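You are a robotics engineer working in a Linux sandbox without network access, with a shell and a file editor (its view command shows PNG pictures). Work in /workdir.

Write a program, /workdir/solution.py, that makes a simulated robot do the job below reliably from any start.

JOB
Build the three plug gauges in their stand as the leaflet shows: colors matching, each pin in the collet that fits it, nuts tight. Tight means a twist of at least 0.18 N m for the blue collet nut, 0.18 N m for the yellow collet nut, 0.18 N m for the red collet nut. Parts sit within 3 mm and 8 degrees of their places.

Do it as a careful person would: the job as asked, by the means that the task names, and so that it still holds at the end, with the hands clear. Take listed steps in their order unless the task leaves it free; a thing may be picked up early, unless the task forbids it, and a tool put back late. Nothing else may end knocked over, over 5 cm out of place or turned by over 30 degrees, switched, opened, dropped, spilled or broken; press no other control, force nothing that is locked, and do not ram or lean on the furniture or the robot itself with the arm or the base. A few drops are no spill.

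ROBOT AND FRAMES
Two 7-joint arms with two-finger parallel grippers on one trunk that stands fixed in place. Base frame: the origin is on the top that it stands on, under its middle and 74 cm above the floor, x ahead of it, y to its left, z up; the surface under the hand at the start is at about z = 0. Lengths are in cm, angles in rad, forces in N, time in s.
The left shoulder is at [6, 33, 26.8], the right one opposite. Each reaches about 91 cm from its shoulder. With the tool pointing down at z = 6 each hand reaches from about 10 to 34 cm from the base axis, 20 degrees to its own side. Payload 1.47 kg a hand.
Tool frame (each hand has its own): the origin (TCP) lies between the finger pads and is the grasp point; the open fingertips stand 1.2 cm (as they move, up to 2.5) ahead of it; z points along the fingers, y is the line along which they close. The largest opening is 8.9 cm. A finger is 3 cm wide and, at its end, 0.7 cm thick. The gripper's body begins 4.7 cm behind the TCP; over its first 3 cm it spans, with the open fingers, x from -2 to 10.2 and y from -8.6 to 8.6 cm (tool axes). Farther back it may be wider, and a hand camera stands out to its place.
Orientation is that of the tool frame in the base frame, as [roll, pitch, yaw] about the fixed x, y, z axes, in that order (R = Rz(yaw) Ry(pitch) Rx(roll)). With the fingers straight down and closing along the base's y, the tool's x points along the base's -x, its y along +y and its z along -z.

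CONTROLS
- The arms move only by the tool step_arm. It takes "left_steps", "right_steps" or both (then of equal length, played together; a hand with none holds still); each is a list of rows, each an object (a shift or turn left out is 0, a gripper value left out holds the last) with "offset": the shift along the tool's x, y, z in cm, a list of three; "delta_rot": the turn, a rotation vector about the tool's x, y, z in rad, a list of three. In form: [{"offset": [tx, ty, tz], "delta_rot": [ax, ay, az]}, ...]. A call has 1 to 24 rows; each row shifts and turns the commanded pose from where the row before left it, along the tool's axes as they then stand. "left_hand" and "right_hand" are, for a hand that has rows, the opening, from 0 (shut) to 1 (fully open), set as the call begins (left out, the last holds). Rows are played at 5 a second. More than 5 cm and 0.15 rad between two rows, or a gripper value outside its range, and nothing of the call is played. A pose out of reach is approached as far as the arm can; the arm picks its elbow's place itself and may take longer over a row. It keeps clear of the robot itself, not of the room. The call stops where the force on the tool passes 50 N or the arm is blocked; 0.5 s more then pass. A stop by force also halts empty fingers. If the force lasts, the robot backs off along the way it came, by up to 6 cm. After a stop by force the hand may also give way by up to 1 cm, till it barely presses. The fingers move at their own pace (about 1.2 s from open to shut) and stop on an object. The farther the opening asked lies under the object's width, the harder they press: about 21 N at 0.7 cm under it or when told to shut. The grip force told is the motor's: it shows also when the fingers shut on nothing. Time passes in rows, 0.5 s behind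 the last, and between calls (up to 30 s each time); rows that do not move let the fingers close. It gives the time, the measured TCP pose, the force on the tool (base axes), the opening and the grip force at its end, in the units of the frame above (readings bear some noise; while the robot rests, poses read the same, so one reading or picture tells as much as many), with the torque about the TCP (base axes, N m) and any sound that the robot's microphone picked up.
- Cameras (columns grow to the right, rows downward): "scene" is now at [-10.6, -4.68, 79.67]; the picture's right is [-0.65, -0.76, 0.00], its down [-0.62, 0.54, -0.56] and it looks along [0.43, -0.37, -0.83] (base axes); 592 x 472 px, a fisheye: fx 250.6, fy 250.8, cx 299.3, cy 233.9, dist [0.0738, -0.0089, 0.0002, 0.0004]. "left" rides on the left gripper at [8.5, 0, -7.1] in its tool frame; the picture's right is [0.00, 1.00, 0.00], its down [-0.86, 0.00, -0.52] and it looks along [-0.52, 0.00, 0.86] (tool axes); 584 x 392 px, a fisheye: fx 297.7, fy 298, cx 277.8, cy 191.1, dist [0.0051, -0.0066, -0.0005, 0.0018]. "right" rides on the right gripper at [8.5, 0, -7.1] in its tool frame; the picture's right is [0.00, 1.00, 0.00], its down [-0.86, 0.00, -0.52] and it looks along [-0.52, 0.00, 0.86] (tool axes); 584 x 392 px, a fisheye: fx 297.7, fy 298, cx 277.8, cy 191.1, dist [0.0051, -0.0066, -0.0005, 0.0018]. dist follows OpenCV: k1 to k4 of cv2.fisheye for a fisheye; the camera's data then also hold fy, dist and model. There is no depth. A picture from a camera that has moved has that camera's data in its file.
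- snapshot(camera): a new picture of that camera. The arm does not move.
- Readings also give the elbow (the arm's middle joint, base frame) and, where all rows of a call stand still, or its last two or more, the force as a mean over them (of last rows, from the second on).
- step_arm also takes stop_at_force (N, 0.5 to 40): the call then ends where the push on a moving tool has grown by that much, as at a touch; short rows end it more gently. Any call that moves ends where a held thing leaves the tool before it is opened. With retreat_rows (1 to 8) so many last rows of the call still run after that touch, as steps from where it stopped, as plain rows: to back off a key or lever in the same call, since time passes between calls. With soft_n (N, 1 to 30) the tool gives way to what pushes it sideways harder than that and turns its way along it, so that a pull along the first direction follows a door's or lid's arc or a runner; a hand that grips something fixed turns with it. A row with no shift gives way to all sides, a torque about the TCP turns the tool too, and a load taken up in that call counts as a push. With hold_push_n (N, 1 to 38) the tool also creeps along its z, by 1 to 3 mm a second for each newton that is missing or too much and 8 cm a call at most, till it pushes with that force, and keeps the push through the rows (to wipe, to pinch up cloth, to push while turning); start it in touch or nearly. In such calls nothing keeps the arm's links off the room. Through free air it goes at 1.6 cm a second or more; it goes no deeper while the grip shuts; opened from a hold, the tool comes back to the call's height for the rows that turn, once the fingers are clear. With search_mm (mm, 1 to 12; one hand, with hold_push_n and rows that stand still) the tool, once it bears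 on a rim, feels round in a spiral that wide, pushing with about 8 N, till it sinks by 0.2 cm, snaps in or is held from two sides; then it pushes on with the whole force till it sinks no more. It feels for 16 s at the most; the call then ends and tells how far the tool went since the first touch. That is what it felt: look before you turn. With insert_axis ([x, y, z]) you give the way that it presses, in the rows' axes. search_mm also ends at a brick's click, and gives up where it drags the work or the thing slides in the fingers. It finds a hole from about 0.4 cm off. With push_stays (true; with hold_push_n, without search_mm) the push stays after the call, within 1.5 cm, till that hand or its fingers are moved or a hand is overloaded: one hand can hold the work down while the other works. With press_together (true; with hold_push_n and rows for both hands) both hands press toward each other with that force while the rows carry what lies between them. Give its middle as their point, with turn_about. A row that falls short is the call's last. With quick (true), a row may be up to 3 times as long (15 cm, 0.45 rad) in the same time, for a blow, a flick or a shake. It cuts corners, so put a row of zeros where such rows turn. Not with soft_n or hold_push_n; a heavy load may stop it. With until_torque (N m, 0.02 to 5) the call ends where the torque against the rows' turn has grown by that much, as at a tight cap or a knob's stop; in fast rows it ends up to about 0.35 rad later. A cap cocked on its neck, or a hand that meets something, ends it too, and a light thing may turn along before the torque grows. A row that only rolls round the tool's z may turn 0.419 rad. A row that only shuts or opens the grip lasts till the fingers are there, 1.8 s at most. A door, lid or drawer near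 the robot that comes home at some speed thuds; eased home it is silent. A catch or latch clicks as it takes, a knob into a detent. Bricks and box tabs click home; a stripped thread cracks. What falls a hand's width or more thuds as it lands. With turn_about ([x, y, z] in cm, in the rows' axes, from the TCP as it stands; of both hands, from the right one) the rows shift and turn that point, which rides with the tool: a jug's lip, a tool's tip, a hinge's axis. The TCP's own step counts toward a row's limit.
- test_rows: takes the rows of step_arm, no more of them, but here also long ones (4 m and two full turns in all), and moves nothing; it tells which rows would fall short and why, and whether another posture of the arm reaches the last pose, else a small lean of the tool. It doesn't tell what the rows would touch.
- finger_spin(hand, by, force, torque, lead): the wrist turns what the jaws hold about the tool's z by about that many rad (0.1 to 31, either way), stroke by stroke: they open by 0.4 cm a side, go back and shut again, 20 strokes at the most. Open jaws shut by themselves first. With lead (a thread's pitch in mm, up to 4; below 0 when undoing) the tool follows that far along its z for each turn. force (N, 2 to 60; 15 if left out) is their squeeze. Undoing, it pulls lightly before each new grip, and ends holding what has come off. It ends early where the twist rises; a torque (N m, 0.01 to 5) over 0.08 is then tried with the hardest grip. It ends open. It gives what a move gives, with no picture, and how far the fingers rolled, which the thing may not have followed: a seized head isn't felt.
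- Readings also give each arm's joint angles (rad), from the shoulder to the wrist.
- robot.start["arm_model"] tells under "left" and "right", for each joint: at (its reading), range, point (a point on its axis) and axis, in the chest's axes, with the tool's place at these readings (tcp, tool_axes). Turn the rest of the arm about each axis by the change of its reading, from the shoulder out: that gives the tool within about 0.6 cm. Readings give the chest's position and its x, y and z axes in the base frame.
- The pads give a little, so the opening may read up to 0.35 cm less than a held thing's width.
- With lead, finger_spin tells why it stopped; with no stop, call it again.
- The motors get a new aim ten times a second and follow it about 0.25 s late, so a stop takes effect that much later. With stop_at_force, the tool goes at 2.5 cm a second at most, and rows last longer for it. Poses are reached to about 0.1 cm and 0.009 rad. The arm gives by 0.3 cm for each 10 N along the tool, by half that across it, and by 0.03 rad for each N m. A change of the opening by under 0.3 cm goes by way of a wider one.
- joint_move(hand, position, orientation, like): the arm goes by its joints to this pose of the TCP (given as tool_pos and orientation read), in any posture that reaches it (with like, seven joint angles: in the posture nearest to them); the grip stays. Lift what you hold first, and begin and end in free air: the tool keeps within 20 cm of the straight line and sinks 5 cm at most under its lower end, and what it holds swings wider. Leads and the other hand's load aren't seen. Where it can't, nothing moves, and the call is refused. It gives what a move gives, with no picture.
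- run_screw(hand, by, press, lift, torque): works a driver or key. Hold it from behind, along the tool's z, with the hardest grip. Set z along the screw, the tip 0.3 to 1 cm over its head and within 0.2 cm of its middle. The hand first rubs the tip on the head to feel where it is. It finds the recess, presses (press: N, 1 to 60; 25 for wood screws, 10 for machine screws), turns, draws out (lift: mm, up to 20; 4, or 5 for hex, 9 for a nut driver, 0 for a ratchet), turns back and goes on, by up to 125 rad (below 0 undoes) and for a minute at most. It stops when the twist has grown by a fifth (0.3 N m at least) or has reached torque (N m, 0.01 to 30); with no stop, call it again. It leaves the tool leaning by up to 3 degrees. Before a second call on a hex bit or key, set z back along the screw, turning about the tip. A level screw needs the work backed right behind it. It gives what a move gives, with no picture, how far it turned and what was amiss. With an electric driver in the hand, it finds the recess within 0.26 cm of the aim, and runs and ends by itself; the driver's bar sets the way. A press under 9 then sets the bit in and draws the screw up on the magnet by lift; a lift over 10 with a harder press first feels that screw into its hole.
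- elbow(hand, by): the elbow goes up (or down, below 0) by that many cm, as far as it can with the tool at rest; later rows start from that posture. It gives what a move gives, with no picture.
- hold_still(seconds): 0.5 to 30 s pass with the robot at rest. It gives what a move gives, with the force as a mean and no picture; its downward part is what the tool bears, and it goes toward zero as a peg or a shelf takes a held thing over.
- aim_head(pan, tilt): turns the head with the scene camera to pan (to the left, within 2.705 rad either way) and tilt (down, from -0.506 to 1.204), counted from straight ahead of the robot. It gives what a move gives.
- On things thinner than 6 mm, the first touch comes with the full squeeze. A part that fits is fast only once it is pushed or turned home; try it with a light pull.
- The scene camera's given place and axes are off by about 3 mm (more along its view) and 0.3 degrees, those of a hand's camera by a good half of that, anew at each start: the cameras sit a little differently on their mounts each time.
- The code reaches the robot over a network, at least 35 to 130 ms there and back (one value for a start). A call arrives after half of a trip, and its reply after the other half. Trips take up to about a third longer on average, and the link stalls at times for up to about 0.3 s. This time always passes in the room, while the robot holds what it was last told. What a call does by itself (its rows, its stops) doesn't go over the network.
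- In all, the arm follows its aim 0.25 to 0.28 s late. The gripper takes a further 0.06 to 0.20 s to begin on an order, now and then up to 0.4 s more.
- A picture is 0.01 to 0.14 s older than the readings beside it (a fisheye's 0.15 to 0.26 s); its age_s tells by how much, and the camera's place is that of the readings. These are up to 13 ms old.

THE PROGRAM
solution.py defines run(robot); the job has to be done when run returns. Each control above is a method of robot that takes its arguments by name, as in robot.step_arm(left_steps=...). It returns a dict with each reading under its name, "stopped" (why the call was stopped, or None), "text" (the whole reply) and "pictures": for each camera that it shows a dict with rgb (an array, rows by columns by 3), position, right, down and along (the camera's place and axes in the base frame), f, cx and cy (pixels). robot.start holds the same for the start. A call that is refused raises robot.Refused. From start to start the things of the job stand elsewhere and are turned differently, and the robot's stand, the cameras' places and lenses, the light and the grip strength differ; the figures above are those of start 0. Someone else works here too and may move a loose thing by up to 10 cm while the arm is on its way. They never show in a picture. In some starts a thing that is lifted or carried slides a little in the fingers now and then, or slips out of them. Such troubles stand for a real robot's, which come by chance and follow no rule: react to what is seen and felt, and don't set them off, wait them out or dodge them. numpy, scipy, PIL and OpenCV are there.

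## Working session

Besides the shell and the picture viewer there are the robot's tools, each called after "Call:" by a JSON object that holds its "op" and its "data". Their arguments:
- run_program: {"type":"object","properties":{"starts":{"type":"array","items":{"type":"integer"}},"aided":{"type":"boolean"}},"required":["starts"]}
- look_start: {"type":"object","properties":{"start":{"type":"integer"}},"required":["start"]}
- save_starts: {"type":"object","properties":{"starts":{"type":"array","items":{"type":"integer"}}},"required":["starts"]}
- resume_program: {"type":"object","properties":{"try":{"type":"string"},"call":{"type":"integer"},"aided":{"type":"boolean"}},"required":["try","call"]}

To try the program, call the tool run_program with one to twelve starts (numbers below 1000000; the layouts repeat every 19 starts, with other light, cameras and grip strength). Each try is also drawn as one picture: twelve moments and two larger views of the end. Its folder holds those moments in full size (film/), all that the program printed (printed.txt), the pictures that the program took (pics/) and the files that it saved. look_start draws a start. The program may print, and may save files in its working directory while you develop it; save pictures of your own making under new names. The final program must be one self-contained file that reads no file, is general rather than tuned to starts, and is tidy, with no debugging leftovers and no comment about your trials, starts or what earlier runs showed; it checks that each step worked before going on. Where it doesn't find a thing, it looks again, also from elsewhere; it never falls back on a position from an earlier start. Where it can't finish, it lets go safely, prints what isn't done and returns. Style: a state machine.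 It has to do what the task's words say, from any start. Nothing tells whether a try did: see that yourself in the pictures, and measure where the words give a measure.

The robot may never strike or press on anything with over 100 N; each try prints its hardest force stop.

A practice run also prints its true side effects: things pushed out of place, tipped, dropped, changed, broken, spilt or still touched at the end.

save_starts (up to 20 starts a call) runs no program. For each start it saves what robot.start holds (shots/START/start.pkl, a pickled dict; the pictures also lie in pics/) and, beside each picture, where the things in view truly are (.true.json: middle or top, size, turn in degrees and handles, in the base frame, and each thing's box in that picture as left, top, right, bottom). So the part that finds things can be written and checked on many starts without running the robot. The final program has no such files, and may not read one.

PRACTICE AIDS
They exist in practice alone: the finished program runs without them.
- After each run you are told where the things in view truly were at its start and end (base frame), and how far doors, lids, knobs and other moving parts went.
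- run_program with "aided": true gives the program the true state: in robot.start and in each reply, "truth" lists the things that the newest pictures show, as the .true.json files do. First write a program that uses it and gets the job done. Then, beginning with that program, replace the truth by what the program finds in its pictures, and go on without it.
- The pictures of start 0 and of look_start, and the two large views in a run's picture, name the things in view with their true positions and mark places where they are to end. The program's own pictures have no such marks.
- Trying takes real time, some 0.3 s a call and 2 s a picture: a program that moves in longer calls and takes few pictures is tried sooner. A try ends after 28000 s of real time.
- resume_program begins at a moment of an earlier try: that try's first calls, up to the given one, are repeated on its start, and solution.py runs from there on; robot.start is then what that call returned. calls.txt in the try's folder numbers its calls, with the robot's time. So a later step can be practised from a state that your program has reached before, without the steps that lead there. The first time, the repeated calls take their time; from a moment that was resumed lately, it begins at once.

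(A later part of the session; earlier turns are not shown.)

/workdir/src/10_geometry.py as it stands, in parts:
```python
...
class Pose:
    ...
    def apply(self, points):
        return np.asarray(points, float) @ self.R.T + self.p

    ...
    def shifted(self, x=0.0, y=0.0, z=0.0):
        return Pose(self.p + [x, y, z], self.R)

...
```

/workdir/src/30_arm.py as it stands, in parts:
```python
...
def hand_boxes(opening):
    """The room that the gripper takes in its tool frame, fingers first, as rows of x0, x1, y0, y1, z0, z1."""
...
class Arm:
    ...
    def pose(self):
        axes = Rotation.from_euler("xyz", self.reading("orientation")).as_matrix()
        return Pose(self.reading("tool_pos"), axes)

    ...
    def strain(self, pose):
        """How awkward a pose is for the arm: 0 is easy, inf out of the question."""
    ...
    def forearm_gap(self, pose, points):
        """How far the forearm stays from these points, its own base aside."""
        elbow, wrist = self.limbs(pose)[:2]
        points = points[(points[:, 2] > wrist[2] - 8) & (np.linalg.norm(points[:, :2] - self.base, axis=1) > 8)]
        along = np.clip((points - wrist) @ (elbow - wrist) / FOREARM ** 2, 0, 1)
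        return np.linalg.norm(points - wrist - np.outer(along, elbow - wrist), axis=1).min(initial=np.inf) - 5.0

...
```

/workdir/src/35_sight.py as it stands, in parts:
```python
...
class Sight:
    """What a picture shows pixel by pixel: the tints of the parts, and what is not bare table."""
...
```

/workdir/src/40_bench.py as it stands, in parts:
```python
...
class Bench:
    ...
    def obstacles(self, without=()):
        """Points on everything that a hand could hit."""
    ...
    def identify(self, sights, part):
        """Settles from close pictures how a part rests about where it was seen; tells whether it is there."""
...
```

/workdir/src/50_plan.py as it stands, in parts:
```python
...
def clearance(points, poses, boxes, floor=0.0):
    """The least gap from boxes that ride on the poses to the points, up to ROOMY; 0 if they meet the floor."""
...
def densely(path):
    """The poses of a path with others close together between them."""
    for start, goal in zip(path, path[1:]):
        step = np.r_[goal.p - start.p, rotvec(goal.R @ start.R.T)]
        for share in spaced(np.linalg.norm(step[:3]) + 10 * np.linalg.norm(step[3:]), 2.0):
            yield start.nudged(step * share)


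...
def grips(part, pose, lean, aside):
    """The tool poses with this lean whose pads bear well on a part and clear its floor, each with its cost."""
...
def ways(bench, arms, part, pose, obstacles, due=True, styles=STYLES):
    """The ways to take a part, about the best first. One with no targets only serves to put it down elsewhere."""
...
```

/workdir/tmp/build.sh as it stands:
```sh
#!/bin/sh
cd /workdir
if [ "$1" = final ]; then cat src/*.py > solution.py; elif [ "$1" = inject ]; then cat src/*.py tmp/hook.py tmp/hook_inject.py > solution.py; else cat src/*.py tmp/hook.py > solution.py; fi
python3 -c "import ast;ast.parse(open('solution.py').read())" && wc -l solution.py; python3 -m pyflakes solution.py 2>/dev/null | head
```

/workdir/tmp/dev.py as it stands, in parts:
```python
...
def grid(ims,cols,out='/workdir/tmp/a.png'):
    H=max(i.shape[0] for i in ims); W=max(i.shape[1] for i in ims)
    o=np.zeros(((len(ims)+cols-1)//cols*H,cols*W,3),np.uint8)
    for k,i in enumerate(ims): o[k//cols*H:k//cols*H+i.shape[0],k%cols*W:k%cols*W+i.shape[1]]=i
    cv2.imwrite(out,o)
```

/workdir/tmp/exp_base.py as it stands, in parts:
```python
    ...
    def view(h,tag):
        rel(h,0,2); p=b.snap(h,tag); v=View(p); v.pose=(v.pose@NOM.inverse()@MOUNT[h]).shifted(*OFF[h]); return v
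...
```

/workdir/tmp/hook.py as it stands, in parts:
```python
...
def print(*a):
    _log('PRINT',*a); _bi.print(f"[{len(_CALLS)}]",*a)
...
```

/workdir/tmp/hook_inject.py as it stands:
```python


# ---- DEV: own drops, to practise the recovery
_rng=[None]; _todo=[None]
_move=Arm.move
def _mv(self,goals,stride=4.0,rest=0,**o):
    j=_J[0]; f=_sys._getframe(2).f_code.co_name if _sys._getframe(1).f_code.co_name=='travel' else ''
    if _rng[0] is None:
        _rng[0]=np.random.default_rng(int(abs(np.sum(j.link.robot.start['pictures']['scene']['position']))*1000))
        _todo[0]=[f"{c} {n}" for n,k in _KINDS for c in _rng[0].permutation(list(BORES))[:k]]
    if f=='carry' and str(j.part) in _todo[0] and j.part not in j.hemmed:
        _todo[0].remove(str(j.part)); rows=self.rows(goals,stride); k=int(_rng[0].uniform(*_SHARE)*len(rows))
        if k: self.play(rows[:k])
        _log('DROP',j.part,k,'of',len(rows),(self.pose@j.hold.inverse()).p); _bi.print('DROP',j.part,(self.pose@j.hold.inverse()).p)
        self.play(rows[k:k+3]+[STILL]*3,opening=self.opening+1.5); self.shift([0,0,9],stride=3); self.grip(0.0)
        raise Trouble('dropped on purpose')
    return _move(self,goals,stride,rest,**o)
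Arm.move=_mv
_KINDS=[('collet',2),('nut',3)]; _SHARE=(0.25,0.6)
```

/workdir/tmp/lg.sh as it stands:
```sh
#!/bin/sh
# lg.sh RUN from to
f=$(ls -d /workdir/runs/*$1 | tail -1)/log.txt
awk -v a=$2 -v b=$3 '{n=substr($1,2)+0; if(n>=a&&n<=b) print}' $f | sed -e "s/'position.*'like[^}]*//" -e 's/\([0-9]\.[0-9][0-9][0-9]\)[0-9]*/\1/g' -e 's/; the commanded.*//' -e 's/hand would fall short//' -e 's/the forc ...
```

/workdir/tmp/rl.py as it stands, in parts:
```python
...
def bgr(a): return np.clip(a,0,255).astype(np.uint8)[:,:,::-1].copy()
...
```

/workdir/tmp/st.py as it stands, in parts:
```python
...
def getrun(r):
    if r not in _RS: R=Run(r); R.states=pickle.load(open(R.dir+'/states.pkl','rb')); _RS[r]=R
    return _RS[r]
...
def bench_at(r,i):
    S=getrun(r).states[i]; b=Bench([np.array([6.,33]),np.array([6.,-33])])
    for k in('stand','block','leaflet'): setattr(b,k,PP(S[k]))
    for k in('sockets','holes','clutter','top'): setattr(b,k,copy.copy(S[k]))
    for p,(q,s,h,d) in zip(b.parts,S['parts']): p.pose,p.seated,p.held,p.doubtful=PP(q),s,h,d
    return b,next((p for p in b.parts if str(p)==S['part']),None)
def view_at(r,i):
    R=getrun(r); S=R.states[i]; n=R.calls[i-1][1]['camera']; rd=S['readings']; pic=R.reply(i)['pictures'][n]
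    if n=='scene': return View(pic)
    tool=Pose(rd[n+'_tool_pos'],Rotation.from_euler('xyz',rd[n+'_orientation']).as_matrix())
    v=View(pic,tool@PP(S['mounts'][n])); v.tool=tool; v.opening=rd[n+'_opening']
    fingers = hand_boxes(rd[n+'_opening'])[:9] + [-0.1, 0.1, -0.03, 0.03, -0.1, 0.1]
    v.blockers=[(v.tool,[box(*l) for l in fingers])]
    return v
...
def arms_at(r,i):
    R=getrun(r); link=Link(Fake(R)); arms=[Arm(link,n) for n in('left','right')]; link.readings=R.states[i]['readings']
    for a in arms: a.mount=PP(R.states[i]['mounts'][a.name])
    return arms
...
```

Call:
{"op": "run_program", "data": {"starts": [80,81,82,83,85,86,88], "aided": true}}

```text
start 80: the program ran to its end; ended at 2638 s after 1726 calls; force stops 0; side effects: pg nut yellow on the floor; picture: runs/021_start80/film.png
truly, at the start (base frame, cm): blue gauge handle middle [35.3, -1.3, 4.1], turned -97.0 degrees; blue collet middle [45.0, 4.8, 1.5], turned -169.0 degrees; thin gauge pin middle [36.8, -30.5, 3.7], turned -59.0 degrees; yellow gauge handle middle [11.8, 3.3, 4.1], turned -163.0 degrees; yellow collet middle [24.7, 24.1, 1.5], turned 96.0 degrees; medium gauge pin middle [32.1, -22.8, 3.7], turned -59.0 degrees; red gauge handle middle [45.5, 10.1, 4.1], turned 35.0 degrees; red collet middle [46.4, 23.9, 1.5], turned -161.0 degrees; thick gauge pin middle [34.5, -26.6, 3.7], turned -59.0 degrees; blue collet nut middle [13.6, -4.2, 1.2], turned 123.0 degrees; yellow collet nut middle [11.0, -14.5, 1.2], turned 147.0 degrees; red collet nut middle [12.6, -24.8, 1.2], turned -50.0 degrees; pin block middle [34.5, -26.6, 1.3], turned -59.0 degrees; leaflet middle [60.9, 6.4, 13.3], turned -91.0 degrees; calculator middle [61.5, -37.0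, 1.0], turned -104.0 degrees; mug middle [62.5, 50.0, 4.8], turned 50.0 degrees
truly, at the end (base frame, cm): blue gauge handle middle [26.5, 13.0, 5.3], turned -92.0 degrees; thin gauge pin middle [26.5, 13.0, 10.4], turned -4.0 degrees; yellow gauge handle middle [26.5, 5.0, 5.3], turned 150.0 degrees; yellow collet middle [26.5, 5.0, 8.9], turned 150.0 degrees; medium gauge pin middle [26.4, 5.0, 10.4], turned -15.0 degrees; red gauge handle middle [26.5, -3.0, 5.3], turned 90.0 degrees; thick gauge pin middle [26.5, -3.0, 10.4], turned 120.0 degrees; blue collet nut middle [26.5, 13.0, 9.5], turned 4.0 degrees; red collet nut middle [26.5, -3.0, 9.5], turned 27.0 degrees; pin block middle [34.4, -26.6, 1.3], turned -59.0 degrees; mug middle [62.5, 50.0, 4.8], turned 50.0 degrees
DROP blue collet [36.26  8.72  4.85]
[183] carry (blue collet): dropped on purpose
DROP yellow collet [25.08 18.86 11.69]
[273] carry (yellow collet): dropped on purpose
DROP blue nut [16.3  -0.68  9.26]
[660] carry (blue nut): dropped on purpose
DROP yellow nut [20.   -3.22 13.25]
[792] carry (yellow nut): dropped on purpose
[1026] examine (yellow nut): it is nowhere to be seen
[1260] examine (yellow nut): it is nowhere to be seen
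[1494] examine (yellow nut): it is nowhere to be seen
DROP red nut [ 19.11 -16.11   8.38]
[1605] carry (red nut): dropped on purpose
[1726] Not done: the yellow nut is not in its place
[1726] t 2637.6 cpu 206

start 81: the program ran to its end; ended at 1718 s after 965 calls; force stops 0; side effects: none; picture: runs/021_start81/film.png
truly, at the start (base frame, cm): blue gauge handle middle [27.0, 3.4, 4.1], turned -29.0 degrees; blue collet middle [35.0, -24.9, 1.5], turned 82.0 degrees; thin gauge pin middle [30.1, -48.4, 3.7], turned -83.0 degrees; yellow gauge handle middle [21.1, -0.8, 4.1], turned 100.0 degrees; yellow collet middle [28.1, 21.9, 1.5], turned 51.0 degrees; medium gauge pin middle [29.0, -39.4, 3.7], turned -83.0 degrees; red gauge handle middle [19.5, 19.5, 4.1], turned 175.0 degrees; red collet middle [38.0, -19.1, 1.5], turned 84.0 degrees; thick gauge pin middle [29.5, -43.9, 3.7], turned -83.0 degrees; blue collet nut middle [17.7, -16.7, 1.2], turned 112.0 degrees; yellow collet nut middle [32.4, -31.9, 1.2], turned -65.0 degrees; red collet nut middle [34.3, -14.0, 1.2], turned 157.0 degrees; leaflet middle [56.1, -23.2, 13.3], turned -92.0 degrees; mug middle [62.5, 30.0, 4.8], turned 50.0 degrees; pin block middle [29.5, -43.9, 1.3], turned -83.0 degrees
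truly, at the end (base frame, cm): blue gauge handle middle [26.5, -7.0, 5.3], turned -31.0 degrees; thin gauge pin middle [26.5, -7.0, 10.4], turned -14.0 degrees; yellow gauge handle middle [26.5, -15.0, 5.3], turned 90.0 degrees; medium gauge pin middle [26.5, -15.0, 10.4], turned -19.0 degrees; red gauge handle middle [26.5, -23.0, 5.3], turned -151.0 degrees; thick gauge pin middle [26.5, -23.0, 10.4], turned -91.0 degrees; blue collet nut middle [26.5, -7.0, 9.5], turned 78.0 degrees; yellow collet nut middle [26.5, -15.0, 9.5], turned -73.0 degrees; red collet nut middle [26.5, -23.0, 9.5], turned -142.0 degrees; pin block middle [29.5, -43.9, 1.3], turned -83.0 degrees; leaflet middle [56.1, -23.2, 13.3], turned -92.0 degrees
DROP blue collet [ 32.35 -19.21   8.3 ]
[187] carry (blue collet): dropped on purpose
DROP yellow collet [27.35  4.14  6.36]
[285] carry (yellow collet): dropped on purpose
DROP blue nut [ 20.52 -13.69  13.86]
[549] carry (blue nut): dropped on purpose
DROP yellow nut [ 31.66 -29.81   9.27]
[692] carry (yellow nut): dropped on purpose
DROP red nut [ 33.11 -15.4   13.06]
[790] carry (red nut): dropped on purpose
[965] All three gauges are built and their nuts are tight.
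[965] t 1718.3 cpu 200

start 82: the program ran to its end; ended at 1415 s after 891 calls; force stops 0; side effects: none; picture: runs/021_start82/film.png
truly, at the start (base frame, cm): blue gauge handle middle [34.8, -5.9, 4.1], turned -14.0 degrees; blue collet middle [36.1, -10.5, 1.5], turned -174.0 degrees; thin gauge pin middle [28.8, -41.3, 3.7], turned -86.0 degrees; yellow gauge handle middle [29.4, -7.5, 4.1], turned 134.0 degrees; yellow collet middle [28.8, 25.5, 1.5], turned 137.0 degrees; medium gauge pin middle [28.2, -32.3, 3.7], turned -86.0 degrees; red gauge handle middle [39.7, 5.9, 4.1], turned -133.0 degrees; red collet middle [31.7, 7.2, 1.5], turned 69.0 degrees; thick gauge pin middle [28.5, -36.8, 3.7], turned -86.0 degrees; blue collet nut middle [28.0, -50.7, 1.2], turned -144.0 degrees; yellow collet nut middle [38.4, -23.6, 1.2], turned 108.0 degrees; red collet nut middle [40.3, -31.1, 1.2], turned 25.0 degrees; leaflet middle [54.5, -2.3, 13.3], turned -86.0 degrees; calculator middle [56.5, -47.0, 1.0], turned -104.0 degrees; pin block middle [28.5, -36.8, 1.3], turned -86.0 degrees
truly, at the end (base frame, cm): blue gauge handle middle [21.5, 3.0, 5.3], turned -32.0 degrees; blue collet middle [21.5, 3.0, 8.8], turned -152.0 degrees; thin gauge pin middle [21.5, 3.0, 10.4], turned -168.0 degrees; yellow gauge handle middle [21.5, -5.0, 5.3], turned -90.0 degrees; medium gauge pin middle [21.5, -5.0, 10.4], turned -15.0 degrees; red gauge handle middle [21.5, -13.0, 5.3], turned -151.0 degrees; thick gauge pin middle [21.5, -13.1, 10.4], turned -91.0 degrees; blue collet nut middle [21.5, 3.0, 9.5], turned 24.0 degrees; yellow collet nut middle [21.5, -5.0, 9.5], turned -139.0 degrees; red collet nut middle [21.5, -13.0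, 9.5], turned 136.0 degrees; pin block middle [28.4, -36.8, 1.3], turned -86.0 degrees; mug middle [57.5, 40.0, 4.8], turned 50.0 degrees; calculator middle [56.5, -47.0, 1.0], turned -104.0 degrees
DROP blue collet [30.2  -5.09  5.34]
[197] carry (blue collet): dropped on purpose
DROP yellow collet [27.35 19.31  3.4 ]
[293] carry (yellow collet): dropped on purpose
DROP blue nut [ 27.76 -34.43   4.19]
[537] carry (blue nut): dropped on purpose
DROP yellow nut [ 32.64 -17.16   3.46]
[640] carry (yellow nut): dropped on purpose
DROP red nut [ 34.8  -25.71   3.49]
[751] carry (red nut): dropped on purpose
[891] All three gauges are built and their nuts are tight.
[891] t 1415.2 cpu 109

start 83: the program ran to its end; ended at 1477 s after 867 calls; force stops 0; side effects: none; picture: runs/021_start83/film.png
truly, at the start (base frame, cm): blue gauge handle middle [19.6, 26.5, 4.1], turned -155.0 degrees; blue collet middle [20.3, 4.3, 1.5], turned -145.0 degrees; thin gauge pin middle [43.3, -23.3, 3.7], turned -79.0 degrees; yellow gauge handle middle [16.3, -0.3, 4.1], turned -14.0 degrees; yellow collet middle [35.7, 12.6, 1.5], turned 50.0 degrees; medium gauge pin middle [41.5, -14.4, 3.7], turned -79.0 degrees; red gauge handle middle [27.9, 26.3, 4.1], turned -144.0 degrees; red collet middle [43.9, 4.9, 1.5], turned 10.0 degrees; thick gauge pin middle [42.4, -18.9, 3.7], turned -79.0 degrees; blue collet nut middle [31.9, -24.7, 1.2], turned 124.0 degrees; yellow collet nut middle [13.2, -7.1, 1.2], turned 22.0 degrees; red collet nut middle [42.5, -5.6, 1.2], turned 57.0 degrees; mug middle [62.5, 40.0, 4.8], turned 50.0 degrees; pin block middle [42.4, -18.9, 1.3], turned -79.0 degrees; leaflet middle [59.8, 2.1, 13.3], turned -90.0 degrees
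truly, at the end (base frame, cm): blue gauge handle middle [26.5, 3.0, 5.3], turned -151.0 degrees; thin gauge pin middle [26.5, 3.0, 10.4], turned 164.0 degrees; yellow gauge handle middle [26.5, -5.0, 5.3], turned -29.0 degrees; medium gauge pin middle [26.5, -5.0, 10.4], turned 166.0 degrees; red gauge handle middle [26.5, -13.0, 5.3], turned 88.0 degrees; red collet middle [26.5, -13.0, 8.8], turned 90.0 degrees; thick gauge pin middle [26.5, -13.1, 10.4], turned -76.0 degrees; blue collet nut middle [26.5, 3.0, 9.5], turned 154.0 degrees; yellow collet nut middle [26.5, -5.0, 9.5], turned -111.0 degrees; red collet nut middle [26.5, -13.0, 9.5], turned 138.0 degrees; pin block middle [42.5, -18.8, 1.3], turned -79.0 degrees; mug middle [62.5, 40.0, 4.8], turned 50.0 degrees
DROP blue collet [20.38  4.27  9.46]
[186] carry (blue collet): dropped on purpose
DROP red collet [36.15 -3.16  5.56]
[327] carry (red collet): dropped on purpose
DROP blue nut [ 31.   -20.76  11.64]
[525] carry (blue nut): dropped on purpose
DROP yellow nut [19.28 -6.3  11.96]
[632] carry (yellow nut): dropped on purpose
DROP red nut [39.44 -7.04  3.34]
[783] carry (red nut): dropped on purpose
[867] All three gauges are built and their nuts are tight.
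[867] t 1477.1 cpu 113

start 85: the program ran to its end; ended at 1581 s after 958 calls; force stops 0; side effects: none; picture: runs/021_start85/film.png
truly, at the start (base frame, cm): blue gauge handle middle [32.5, 17.4, 4.1], turned -13.0 degrees; blue collet middle [19.5, 18.9, 1.5], turned -153.0 degrees; thin gauge pin middle [25.5, -36.1, 3.7], turned -96.0 degrees; yellow gauge handle middle [40.4, -4.1, 4.1], turned -89.0 degrees; yellow collet middle [6.0, 22.4, 1.5], turned -31.0 degrees; medium gauge pin middle [26.4, -27.1, 3.7], turned -96.0 degrees; red gauge handle middle [22.0, 27.0, 4.1], turned -29.0 degrees; red collet middle [30.6, 9.8, 1.5], turned -60.0 degrees; thick gauge pin middle [25.9, -31.6, 3.7], turned -96.0 degrees; blue collet nut middle [39.4, -37.0, 1.2], turned -54.0 degrees; yellow collet nut middle [38.5, -14.8, 1.2], turned 60.0 degrees; red collet nut middle [16.5, -21.2, 1.2], turned -15.0 degrees; leaflet middle [54.5, -6.2, 13.3], turned -89.0 degrees; mug middle [57.5, 45.0, 4.8], turned 50.0 degrees; pin block middle [25.9, -31.6, 1.3], turned -96.0 degrees; calculator middle [56.5, -42.0, 1.0], turned -104.0 degrees
truly, at the end (base frame, cm): blue gauge handle middle [21.5, 8.0, 5.3], turned -30.0 degrees; thin gauge pin middle [21.5, 8.0, 10.4], turned 15.0 degrees; yellow gauge handle middle [21.5, 0.0, 5.3], turned 29.0 degrees; medium gauge pin middle [21.5, 0.0, 10.4], turned -15.0 degrees; red gauge handle middle [21.5, -8.0, 5.3], turned 90.0 degrees; thick gauge pin middle [21.5, -8.0, 10.4], turned 91.0 degrees; blue collet nut middle [21.5, 8.0, 9.5], turned 82.0 degrees; yellow collet nut middle [21.5, 0.0, 9.5], turned -86.0 degrees; red collet nut middle [21.5, -8.0, 9.5], turned -20.0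 degrees; pin block middle [25.9, -31.6, 1.3], turned -96.0 degrees; mug middle [57.5, 45.0, 4.8], turned 50.0 degrees; calculator middle [56.5, -42.0, 1.0], turned -104.0 degrees
DROP yellow collet [ 8.06 12.03 10.37]
[267] carry (yellow collet): dropped on purpose
DROP red collet [27.19  3.72  4.97]
[369] carry (red collet): dropped on purpose
DROP blue nut [ 33.93 -23.65   3.05]
[601] carry (blue nut): dropped on purpose
DROP yellow nut [31.5  -8.9   3.26]
[710] carry (yellow nut): dropped on purpose
DROP red nut [ 19.27 -13.54  14.02]
[811] carry (red nut): dropped on purpose
[958] All three gauges are built and their nuts are tight.
[958] t 1580.5 cpu 135

start 86: the program ran to its end; ended at 2172 s after 1363 calls; force stops 0; side effects: none; picture: runs/021_start86/film.png
truly, at the start (base frame, cm): blue gauge handle middle [30.4, 23.9, 4.1], turned -26.0 degrees; blue collet middle [34.9, 6.0, 1.5], turned -93.0 degrees; thin gauge pin middle [29.0, -34.2, 3.7], turned -115.0 degrees; yellow gauge handle middle [14.6, 12.7, 4.1], turned -57.0 degrees; yellow collet middle [14.3, 17.5, 1.5], turned 38.0 degrees; medium gauge pin middle [32.8, -26.0, 3.7], turned -115.0 degrees; red gauge handle middle [28.9, 13.8, 4.1], turned 107.0 degrees; red collet middle [38.5, 26.2, 1.5], turned 125.0 degrees; thick gauge pin middle [30.9, -30.1, 3.7], turned -115.0 degrees; blue collet nut middle [40.2, -23.6, 1.2], turned 53.0 degrees; yellow collet nut middle [36.4, -12.9, 1.2], turned -21.0 degrees; red collet nut middle [25.6, -47.7, 1.2], turned 91.0 degrees; mug middle [62.5, 40.0, 4.8], turned 50.0 degrees; leaflet middle [60.3, 0.8, 13.3], turned -91.0 degrees; pin block middle [30.9, -30.1, 1.3], turned -115.0 degrees
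truly, at the end (base frame, cm): blue gauge handle middle [26.5, 3.0, 5.3], turned -31.0 degrees; thin gauge pin middle [26.5, 3.1, 10.4], turned 14.0 degrees; yellow gauge handle middle [26.5, -5.0, 5.3], turned -90.0 degrees; yellow collet middle [21.5, 7.1, 1.5], turned 55.0 degrees; medium gauge pin middle [32.8, -26.0, 3.7], turned -115.0 degrees; red gauge handle middle [26.5, -13.0, 5.3], turned 148.0 degrees; red collet middle [26.5, -13.0, 8.8], turned 120.0 degrees; thick gauge pin middle [26.6, -13.0, 10.4], turned -152.0 degrees; blue collet nut middle [26.5, 3.0, 9.5], turned 172.0 degrees; yellow collet nut middle [36.4, -12.9, 1.2], turned -21.0 degrees; red collet nut middle [26.5, -13.0, 9.5], turned -78.0 degrees; pin block middle [30.9, -30.1, 1.3], turned -115.0 degrees; mug middle [62.5, 40.0, 4.8], turned 50.0 degrees
DROP blue collet [34.83  5.94  7.14]
[190] carry (blue collet): dropped on purpose
DROP yellow collet [19.63  7.77  4.31]
[282] carry (yellow collet): dropped on purpose
[318] make_room (yellow collet): no arm can take it
[390] make_room (yellow collet): no arm can take it
[461] make_room (yellow collet): no arm can take it
[532] make_room (yellow collet): no arm can take it
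[606] make_room (yellow collet): no arm can take it
[677] make_room (yellow collet): no arm can take it
[745] make_room (yellow collet): no arm can take it
[813] make_room (yellow collet): no arm can take it
[883] make_room (yellow collet): no arm can take it
DROP blue nut [ 36.55 -16.64   4.44]
[1062] carry (blue nut): dropped on purpose
DROP red nut [ 27.18 -27.74   4.46]
[1242] carry (red nut): dropped on purpose
[1363] Not done: the yellow collet is not in its place; the yellow pin is not in its place; the yellow nut is not in its place
[1363] t 2172.2 cpu 215

start 88: the program ran to its end; ended at 1531 s after 883 calls; force stops 0; side effects: none; picture: runs/021_start88/film.png
truly, at the start (base frame, cm): blue gauge handle middle [22.2, 31.7, 4.1], turned -166.0 degrees; blue collet middle [15.1, 16.2, 1.5], turned -15.0 degrees; thin gauge pin middle [37.5, -23.5, 3.7], turned -119.0 degrees; yellow gauge handle middle [38.7, 10.3, 4.1], turned -57.0 degrees; yellow collet middle [27.6, 26.8, 1.5], turned 61.0 degrees; medium gauge pin middle [41.8, -15.6, 3.7], turned -119.0 degrees; red gauge handle middle [37.9, -0.1, 4.1], turned 27.0 degrees; red collet middle [31.6, 10.5, 1.5], turned -111.0 degrees; thick gauge pin middle [39.7, -19.5, 3.7], turned -119.0 degrees; blue collet nut middle [36.5, -40.7, 1.2], turned -123.0 degrees; yellow collet nut middle [36.7, -5.9, 1.2], turned -35.0 degrees; red collet nut middle [25.3, -35.2, 1.2], turned -94.0 degrees; leaflet middle [59.9, 5.7, 13.3], turned -88.0 degrees; pin block middle [39.7, -19.5, 1.3], turned -119.0 degrees; mug middle [62.5, 40.0, 4.8], turned 50.0 degrees
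truly, at the end (base frame, cm): blue gauge handle middle [26.5, 3.0, 5.3], turned -152.0 degrees; thin gauge pin middle [26.5, 3.0, 10.4], turned 13.0 degrees; yellow gauge handle middle [26.5, -5.0, 5.3], turned 29.0 degrees; medium gauge pin middle [26.5, -5.0, 10.4], turned 13.0 degrees; red gauge handle middle [26.5, -13.0, 5.3], turned 90.0 degrees; red collet middle [26.5, -13.0, 8.8], turned -90.0 degrees; thick gauge pin middle [26.6, -13.0, 10.4], turned -119.0 degrees; blue collet nut middle [26.5, 3.0, 9.5], turned -71.0 degrees; yellow collet nut middle [26.5, -5.0, 9.5], turned -71.0 degrees; red collet nut middle [26.5, -13.0, 9.5], turned -172.0 degrees; pin block middle [39.7, -19.5, 1.3], turned -118.0 degrees; mug middle [62.5, 40.0, 4.8], turned 50.0 degrees
DROP blue collet [19.16 11.56  5.09]
[177] carry (blue collet): dropped on purpose
DROP red collet [29.94  3.14 11.34]
[311] carry (red collet): dropped on purpose
DROP blue nut [ 32.42 -23.49   4.26]
[509] carry (blue nut): dropped on purpose
[553] approach (blue nut): it is not where it was
DROP yellow nut [31.83 -5.55 15.04]
[688] carry (yellow nut): dropped on purpose
DROP red nut [ 26.58 -26.52   6.5 ]
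[801] carry (red nut): dropped on purpose
[883] All three gauges are built and their nuts are tight.
[883] t 1531.0 cpu 123
```

```bash
cd /workdir; W=175 tmp/lg.sh 021_start86 282 320 | grep -v "0.674" | cut -c1-150 | head -30; cat > tmp/t62.py <<'E'
exec(open('/workdir/tmp/st.py').read())
r='021_start86'; i=max(s for s in getrun(r).states if s<=318)
b,p=bench_at(r,i); arms=arms_at(r,i); S=[Sight(view_at(r,s)) for s in sorted(getrun(r).states) if 303<s<=318]; b.identify(S,p); print(p.pose.apply(p.middle),p.pose.R[2])
ob=b.obstacles(without=[p])
W=list(ways(b,arms,p,p.pose,ob)); print(len(W))
for q in b.parts: print(q,q.pose.apply(q.middle).round(1),end='; ')
for arm in arms:
  for c,tool in grips(p,p.pose,0,0):
    print(arm.name,round(tool.yaw,2),tool.p.round(1),round(arm.strain(tool),1),round(clearance(ob,densely([tool,tool.shifted(z=14)]),hand_boxes(2.86),0),2),round(arm.forearm_gap(tool,ob),1))
  break
grid([bgr(s.view.rgb) for s in S],3)
E
python3 tmp/t62.py; grep -h "identify True.*tilt 1[78]" runs/021*/log.txt | wc -l
```

```text
[282] PRINT carry (yellow collet): dropped on purpose
[282] RECOVER yellow collet right t=374.4
[283] SURVEY yellow collet right t=375.1
[289]    MOVED yellow collet [14.3, 17.6, 4.7] [21.5, 7.1, 1.5] 55.0 46
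[305] EXAMINE yellow collet right t=405.5
[309]    true [21.5, 7.1, 1.5] 55.0 tilt 46 
[314]    true [21.5, 7.1, 1.5] 55.0 tilt 46 
[318]    true [21.5, 7.1, 1.5] 55.0 tilt 46 
[318]    identify True [21.58  7.09  1.3 ] yaw 11 tilt 71
[318] APPROACH yellow collet left t=426.9
[318] MAKE_ROOM yellow collet left t=426.9
[318] PRINT make_room (yellow collet): no arm can take it
[318] RECOVER yellow collet left t=426.9
[319] SURVEY yellow collet left t=432.1
[21.584  7.092  1.298] [-0.     0.948  0.319]
0
blue handle [26.5  2.9  5.3]; yellow handle [26.5 -5.   5.3]; red handle [ 26.5 -13.    5.3]; blue collet [26.5  3.   8.8]; yellow collet [21.6  7.1  1.3]; red collet [38.5 26.2  1.4]; blue pin [ 28.9 -34.2   3.7]; yellow pin [ 32.7 -26.1   3.7]; red pin [ 30.8 -30.2   3.7]; blue nut [ 40.1 -23.8   1.1]; yellow nut [ 36.5 -13.1   1.1]; red nut [ 25.4 -47.9   1.1]; left 0.19 [22.3  7.2  3. ] 0.0 0.0 19.4
left 1.76 [21.6  7.1  3. ] 0.0 0.0 18.9
left -2.95 [22.3  7.2  3. ] 0.0 0.0 19.4
left -1.38 [21.6  7.1  3. ] inf 0.0 18.9
7
```

View /workdir/tmp/a.png

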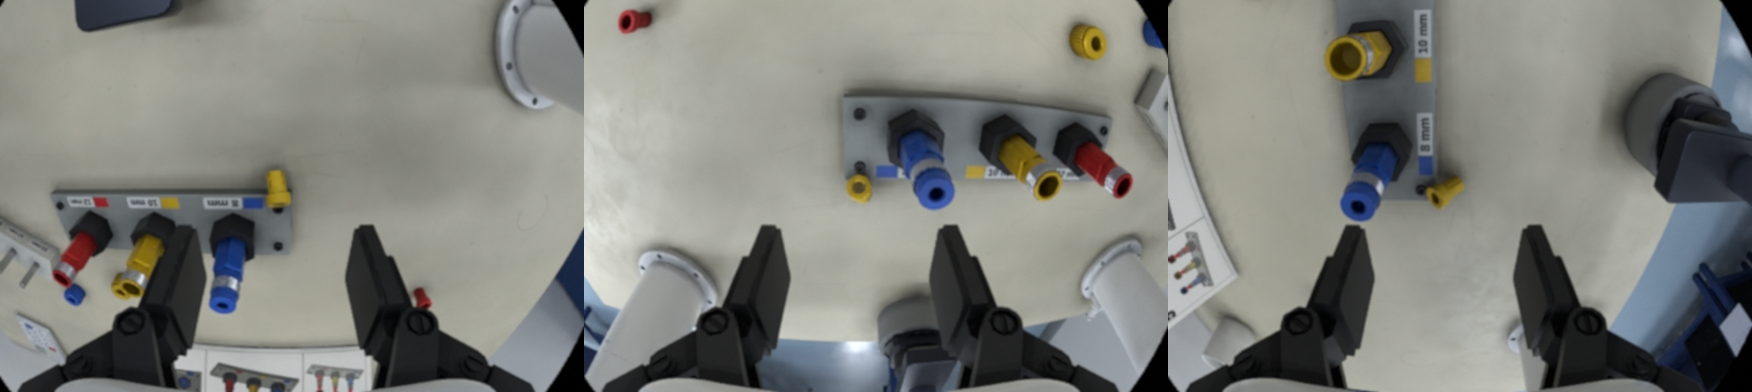

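```bash
cd /workdir; tmp/build.sh final; awk 'length>120{print FILENAME":"FNR": "$0}' src/*.py; python3 - <<'E'
import re,ast,collections
s=open('/workdir/solution.py').read()
t=ast.parse(s)
names=[n.name for n in ast.walk(t) if isinstance(n,(ast.FunctionDef,ast.ClassDef))]+[x.id for n in t.body if isinstance(n,ast.Assign) for tt in n.targets for x in ast.walk(tt) if isinstance(x,ast.Name)]
names+=[n.attr for n in ast.walk(t) if isinstance(n,ast.Attribute) and isinstance(n.ctx,ast.Store)]
for n in sorted(set(names)):
    if len(re.findall(r'\b'+n+r'\b',s))<2: print('unused',n)
E
```

```text
1930 solution.py
src/40_bench.py:74:         return np.vstack([np.zeros((0, 3))] + [self.socket(part.colour, part.seat).apply(part.points) for part in parts])
src/40_bench.py:117:         shown = {(colour, y): max(sight.at(sight.tints[colour], pose.apply(patch + [0, y, 0])).mean() for sight in sights)
src/40_bench.py:134:         self.clutter = lattice(-88, 88, 0, 60, 2.0).reshape(-1, 3)[:, [2, 0, 1]] + [CELLS[self.top, 0].max() - 2.5, 0, 0]
src/40_bench.py:285:                          for score, pose in self.guesses(sights, part, spot, part.rests() if fallen else [np.eye(3)])[:1]]
src/50_plan.py:173:     return [start] + [first] * (first is not start) + arm.sweep(first, last, nearest, step) + [goal] * (last is not goal)
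src/60_job.py:73:             stops[arm] = cheapest_first((effort(arm, self.part, tool, 6.0, obstacles) + far, tool) for far, tool in tools)
unused __call__
unused __matmul__
unused __str__
unused on_level
```

```bash
cd /workdir && cat tmp/build.sh && wc -l src/*.py solution.py && awk 'length > 120 {print FILENAME": "FNR": "length}' src/*.py && grep -n "on_level" -r src tmp/*.py | head -20
```

```text
#!/bin/sh
cd /workdir
if [ "$1" = final ]; then cat src/*.py > solution.py; elif [ "$1" = inject ]; then cat src/*.py tmp/hook.py tmp/hook_inject.py > solution.py; else cat src/*.py tmp/hook.py > solution.py; fi
python3 -c "import ast;ast.parse(open('solution.py').read())" && wc -l solution.py; python3 -m pyflakes solution.py 2>/dev/null | head
    12 src/00_head.py
    16 src/05_const.py
   228 src/10_geometry.py
   107 src/20_outline.py
   139 src/25_things.py
   199 src/30_arm.py
   176 src/35_sight.py
   318 src/40_bench.py
   203 src/50_plan.py
   532 src/60_job.py
  1930 solution.py
  3860 total
src/40_bench.py: 74: 121
src/40_bench.py: 117: 122
src/40_bench.py: 134: 121
src/40_bench.py: 285: 122
src/50_plan.py: 173: 121
src/60_job.py: 73: 122
src/10_geometry.py:126:    def on_level(self, pixels, z):
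tmp/sol017.py:138:    def on_level(self, pixels, z):
tmp/t7.py:17:print(V[2].on_level(a((770,203))[1],0),V[4].on_level(c((1240,200))[1],0),V[0].on_level(s((152,225))[1],3),V[0].on_level(s((318,225))[1],3))
```

```bash
cd /workdir && cat src/00_head.py src/05_const.py src/10_geometry.py
```

```text
"""Builds the three plug gauges in their stand, in the order of the leaflet."""

import collections
import contextlib
import copy
import itertools

import cv2
import numpy as np
from scipy import ndimage, spatial
from scipy.spatial.transform import Rotation

BORES = {"blue": 0.8, "yellow": 1.0, "red": 1.2}  # cm, as printed on the stand and the leaflet
TWIST = 0.26      # N m put on a nut; 0.18 is tight
PITCH = 0.15      # cm, of the nuts' thread
NUT_HOME = 8.4    # height of a tight nut's foot

MAX_OPENING = 8.9
FINGER_BOXES = 8  # so many boxes make up the two fingers
WRIST = 24.7      # from the TCP back to the wrist
SHOULDER = 26.8
UPPER_ARM, FOREARM, WRIST_OFFSET = 29.8, 35.1, 7.6
REST_POSTURE = [-0.4, -0.5, 0.0, 2.1, -0.3, 1.7, -2.1]
SLACK = 1.8       # by how much the fingers open wider than a part
ROOMY = 2.0       # a gap that is wide enough for any move
LIFT = 3.3        # a part is carried this high, just clear of the small parts, where the way is free
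PATIENCE = 10     # setbacks with one part before it is given up
STILL = {"offset": [0.0, 0.0, 0.0]}
# ----------------------------------------------------------------------------
# Geometry: poses, the fisheye camera and convex solids
# ----------------------------------------------------------------------------

def unit(v):
    v = np.asarray(v, float)
    return v / (np.linalg.norm(v, axis=-1, keepdims=True) + 1e-12)


def wrap(angle, period=2 * np.pi):
    return (angle + period / 2) % period - period / 2


def turn(x=0.0, y=0.0, z=0.0):
    """Rotation matrix of a rotation vector."""
    return Rotation.from_rotvec([x, y, z]).as_matrix()


def rotvec(matrix):
    return Rotation.from_matrix(matrix).as_rotvec()


def gaps(points, others):
    """How far each point is from the nearest of the others, as seen from above."""
    return spatial.cKDTree(others[:, :2]).query(points[:, :2])[0]


def best_first(items):
    """Tuples that begin with a score, the highest first."""
    return sorted(items, key=lambda item: -item[0])


def cheapest_first(items):
    """Tuples that begin with a cost, the lowest first."""
    return sorted(items, key=lambda item: item[0])


class Pose:
    """A rigid frame: position p (cm) and axes R."""

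    def __init__(self, p=(0, 0, 0), R=None):
        self.p = np.array(p, float)
        self.R = np.eye(3) if R is None else np.array(R, float)

    def __matmul__(self, other):
        return Pose(self.p + self.R @ other.p, self.R @ other.R)

    def inverse(self):
        return Pose(-self.R.T @ self.p, self.R.T)

    def apply(self, points):
        return np.asarray(points, float) @ self.R.T + self.p

    def local(self, points):
        return (np.asarray(points, float) - self.p) @ self.R

    def shifted(self, x=0.0, y=0.0, z=0.0):
        return Pose(self.p + [x, y, z], self.R)

    def at_height(self, z):
        return Pose([self.p[0], self.p[1], z], self.R)

    def nudged(self, step):
        """Shifted by step[:3] and turned by step[3:], along the parent's axes."""
        return Pose(self.p + step[:3], turn(*step[3:]) @ self.R)

    @property
    def yaw(self):
        """Heading, taken from the y axis so that it also serves for a tool."""
        return np.arctan2(-self.R[0, 1], self.R[1, 1])

    @property
    def lean(self):
        """Of a tool from straight down, positive with the camera on the upper side."""
        return np.arctan2(self.R[2, 0], -self.R[2, 2])

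    def angle_to(self, other):
        return np.linalg.norm(rotvec(self.R.T @ other.R))


def upright(x, y, z=0.0, yaw=0.0):
    return Pose([x, y, z], turn(z=yaw))


def tool_down(x, y, z, yaw=0.0, lean=0.0):
    """Fingers down; at yaw 0 the camera is on the robot's side and looks ahead."""
    return Pose([x, y, z], turn(z=yaw) @ np.diag([-1.0, 1.0, -1.0]) @ turn(y=lean))


class View:
    """A picture and the fisheye camera that took it."""

    def __init__(self, picture, pose=None):
        self.rgb = np.ascontiguousarray(picture["rgb"]).astype(np.float32)
        axes = np.array([picture["right"], picture["down"], picture["along"]], float).T
        self.pose = pose or Pose(picture["position"], Rotation.from_matrix(axes).as_matrix())
        self.focal = np.array([picture["f"], picture.get("fy", picture["f"])], float)
        self.centre = np.array([picture["cx"], picture["cy"]], float)
        self.fisheye = picture.get("model") == "fisheye"
        self.dist = np.array(picture["dist"][:4], float) if self.fisheye else np.zeros(4)
        self.size = np.array(self.rgb.shape[1::-1])
        self.blockers = []

    def _stretch(self, angle):
        if not self.fisheye:
            return np.tan(np.minimum(angle, 1.5)) / angle
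        a, k = angle * angle, self.dist
        return 1 + a * (k[0] + a * (k[1] + a * (k[2] + a * k[3])))

    def project(self, points, pose=None):
        q = (pose or self.pose).local(points)
        radius = np.hypot(q[..., 0], q[..., 1]) + 1e-9
        angle = np.arctan2(radius, q[..., 2])
        scale = angle * self._stretch(angle) / radius
        return q[..., :2] * scale[..., None] * self.focal + self.centre

    def rays(self, pixels):
        m = (np.asarray(pixels, float) - self.centre) / self.focal
        radius = np.linalg.norm(m, axis=-1) + 1e-9
        angle = radius if self.fisheye else np.arctan(radius)
        for _ in range(6 * self.fisheye):
            angle = radius / self._stretch(angle)
        side = m * (np.sin(angle) / radius)[..., None]
        return np.concatenate([side, np.cos(angle)[..., None]], -1) @ self.pose.R.T

    def on_level(self, pixels, z):
        rays = self.rays(pixels)
        return self.pose.p + rays * ((z - self.pose.p[2]) / np.minimum(rays[..., 2], -1e-3))[..., None]

    def inside(self, pixels, margin=3):
        within = np.all((pixels >= margin) & (pixels <= self.size - 1 - margin), axis=-1)
        return within & (np.linalg.norm((pixels - self.centre) / self.focal, axis=-1) < 1.03)

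    def sample(self, image, pixels):
        flat = np.asarray(pixels, np.float32).reshape(-1, pixels.shape[-2], 2)
        values = cv2.remap(image, flat[..., 0], flat[..., 1], cv2.INTER_LINEAR,
                           borderMode=cv2.BORDER_REPLICATE)
        return values.reshape(pixels.shape[:-1] + image.shape[2:])

    def hidden(self, points):
        """Which points lie behind one of the known blockers."""
        result = np.zeros(len(points), bool)
        for pose, solids in self.blockers:
            eye, local = pose.local(self.pose.p), pose.local(points)
            for solid in solids:
                result |= solid.entry(eye, local) < 0.995
        return result


class Solid:
    """The convex body between two rings of corners, both anticlockwise from above."""

    def __init__(self, low, high):
        low, high = np.array(low, float), np.array(high, float)
        n = len(low)
        ring, after = np.arange(n), (np.arange(n) + 1) % n
        sides = unit(np.cross(low[after] - low, high - low))
        cap = unit(np.cross(low[1] - low[0], low[2] - low[1]))
        self.corners = np.vstack([low, high])
        self.normals = np.vstack([sides, -cap, cap])
        self.offsets = np.sum(self.normals * np.vstack([low, low[0], high[0]]), axis=1)
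        self.starts = np.vstack([low, high, low[after]])
        self.ends = np.vstack([low[after], high[after], high[after]])
        self.faces = np.column_stack([np.tile(ring, 3), np.r_[[n] * n, [n + 1] * n, after]])

    def contour(self, eye, spacing):
        """Points on the outline as seen from eye, and the outward direction at each."""
        facing = self.normals @ eye > self.offsets
        edges = np.flatnonzero(facing[self.faces[:, 0]] != facing[self.faces[:, 1]])
        points, along, index = points_along(self.starts[edges], self.ends[edges], spacing)
        outward = unit(np.cross(along, points - eye))
        side = np.sum(outward * self.normals[self.faces[edges][index]].sum(axis=1), axis=1)
        return points, outward * np.sign(side)[:, None], along

    def entry(self, eye, points):
        """Where the ray from eye (0) through each point (1) enters; inf if it misses."""
        slope = (points - eye) @ self.normals.T
        reach = (self.offsets - self.normals @ eye) / np.where(np.abs(slope) < 1e-9, 1e-9, slope)
        enter = np.where(slope < 0, reach, 0.0).max(axis=1)
        leave = np.where(slope >= 0, reach, np.inf).min(axis=1)
        return np.where(enter < leave, enter, np.inf)

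    def surface(self, spacing):
        """Points spread over the sides and the top."""
        low, high = np.split(self.corners, 2)
        rings = [low + (high - low) * share for share in spaced(np.linalg.norm(high - low, axis=1).max(), spacing)]
        middle = high.mean(axis=0)
        rings += [middle + (high - middle) * share
                  for share in spaced(np.abs(self.normals[:-2] @ middle - self.offsets[:-2]).max(), spacing)[:-1]]
        points = np.vstack([np.vstack([corners, points_along(corners, np.roll(corners, -1, axis=0), spacing / 2)[0]])
                            for corners in rings])
        return points[np.unique(np.round(points / spacing / 0.7), axis=0, return_index=True)[1]]

    def distance(self, points):
        """How far the points are outside (a little too low near the edges)."""
        return (points @ self.normals.T - self.offsets).max(axis=-1)


def spaced(length, spacing):
    """Shares from 0 to 1 that cut a length into steps of at most spacing."""
    return np.linspace(0, 1, int(np.ceil(length / spacing)) + 1)


def points_along(starts, ends, spacing):
    """Evenly spread points on segments, their directions and the segment of each."""
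    counts = np.maximum(1, np.round(np.linalg.norm(ends - starts, axis=1) / spacing)).astype(int)
    index = np.repeat(np.arange(len(starts)), counts)
    share = (np.arange(len(index)) - np.repeat(np.cumsum(counts) - counts, counts) + 0.5) / counts[index]
    return starts[index] + (ends - starts)[index] * share[:, None], unit(ends - starts)[index], index


def ring(width, z, sides=32, at=(0, 0)):
    """A regular polygon, `width` across its flats, with a corner on the x axis."""
    angles = np.arange(sides) * 2 * np.pi / sides
    radius = width / 2 / np.cos(np.pi / sides) ** (1 if sides < 12 else 0.67)
    return np.column_stack([at[0] + radius * np.cos(angles), at[1] + radius * np.sin(angles), np.full(sides, z)])


def column(width, z0, z1, sides=32, at=(0, 0), top_width=None):
    return Solid(ring(width, z0, sides, at), ring(top_width or width, z1, sides, at))


def rectangle(x0, x1, y0, y1, z):
    return np.array([[x0, y0, z], [x1, y0, z], [x1, y1, z], [x0, y1, z]], float)


def box(x0, x1, y0, y1, z0, z1):
    return Solid(rectangle(x0, x1, y0, y1, z0), rectangle(x0, x1, y0, y1, z1))
```

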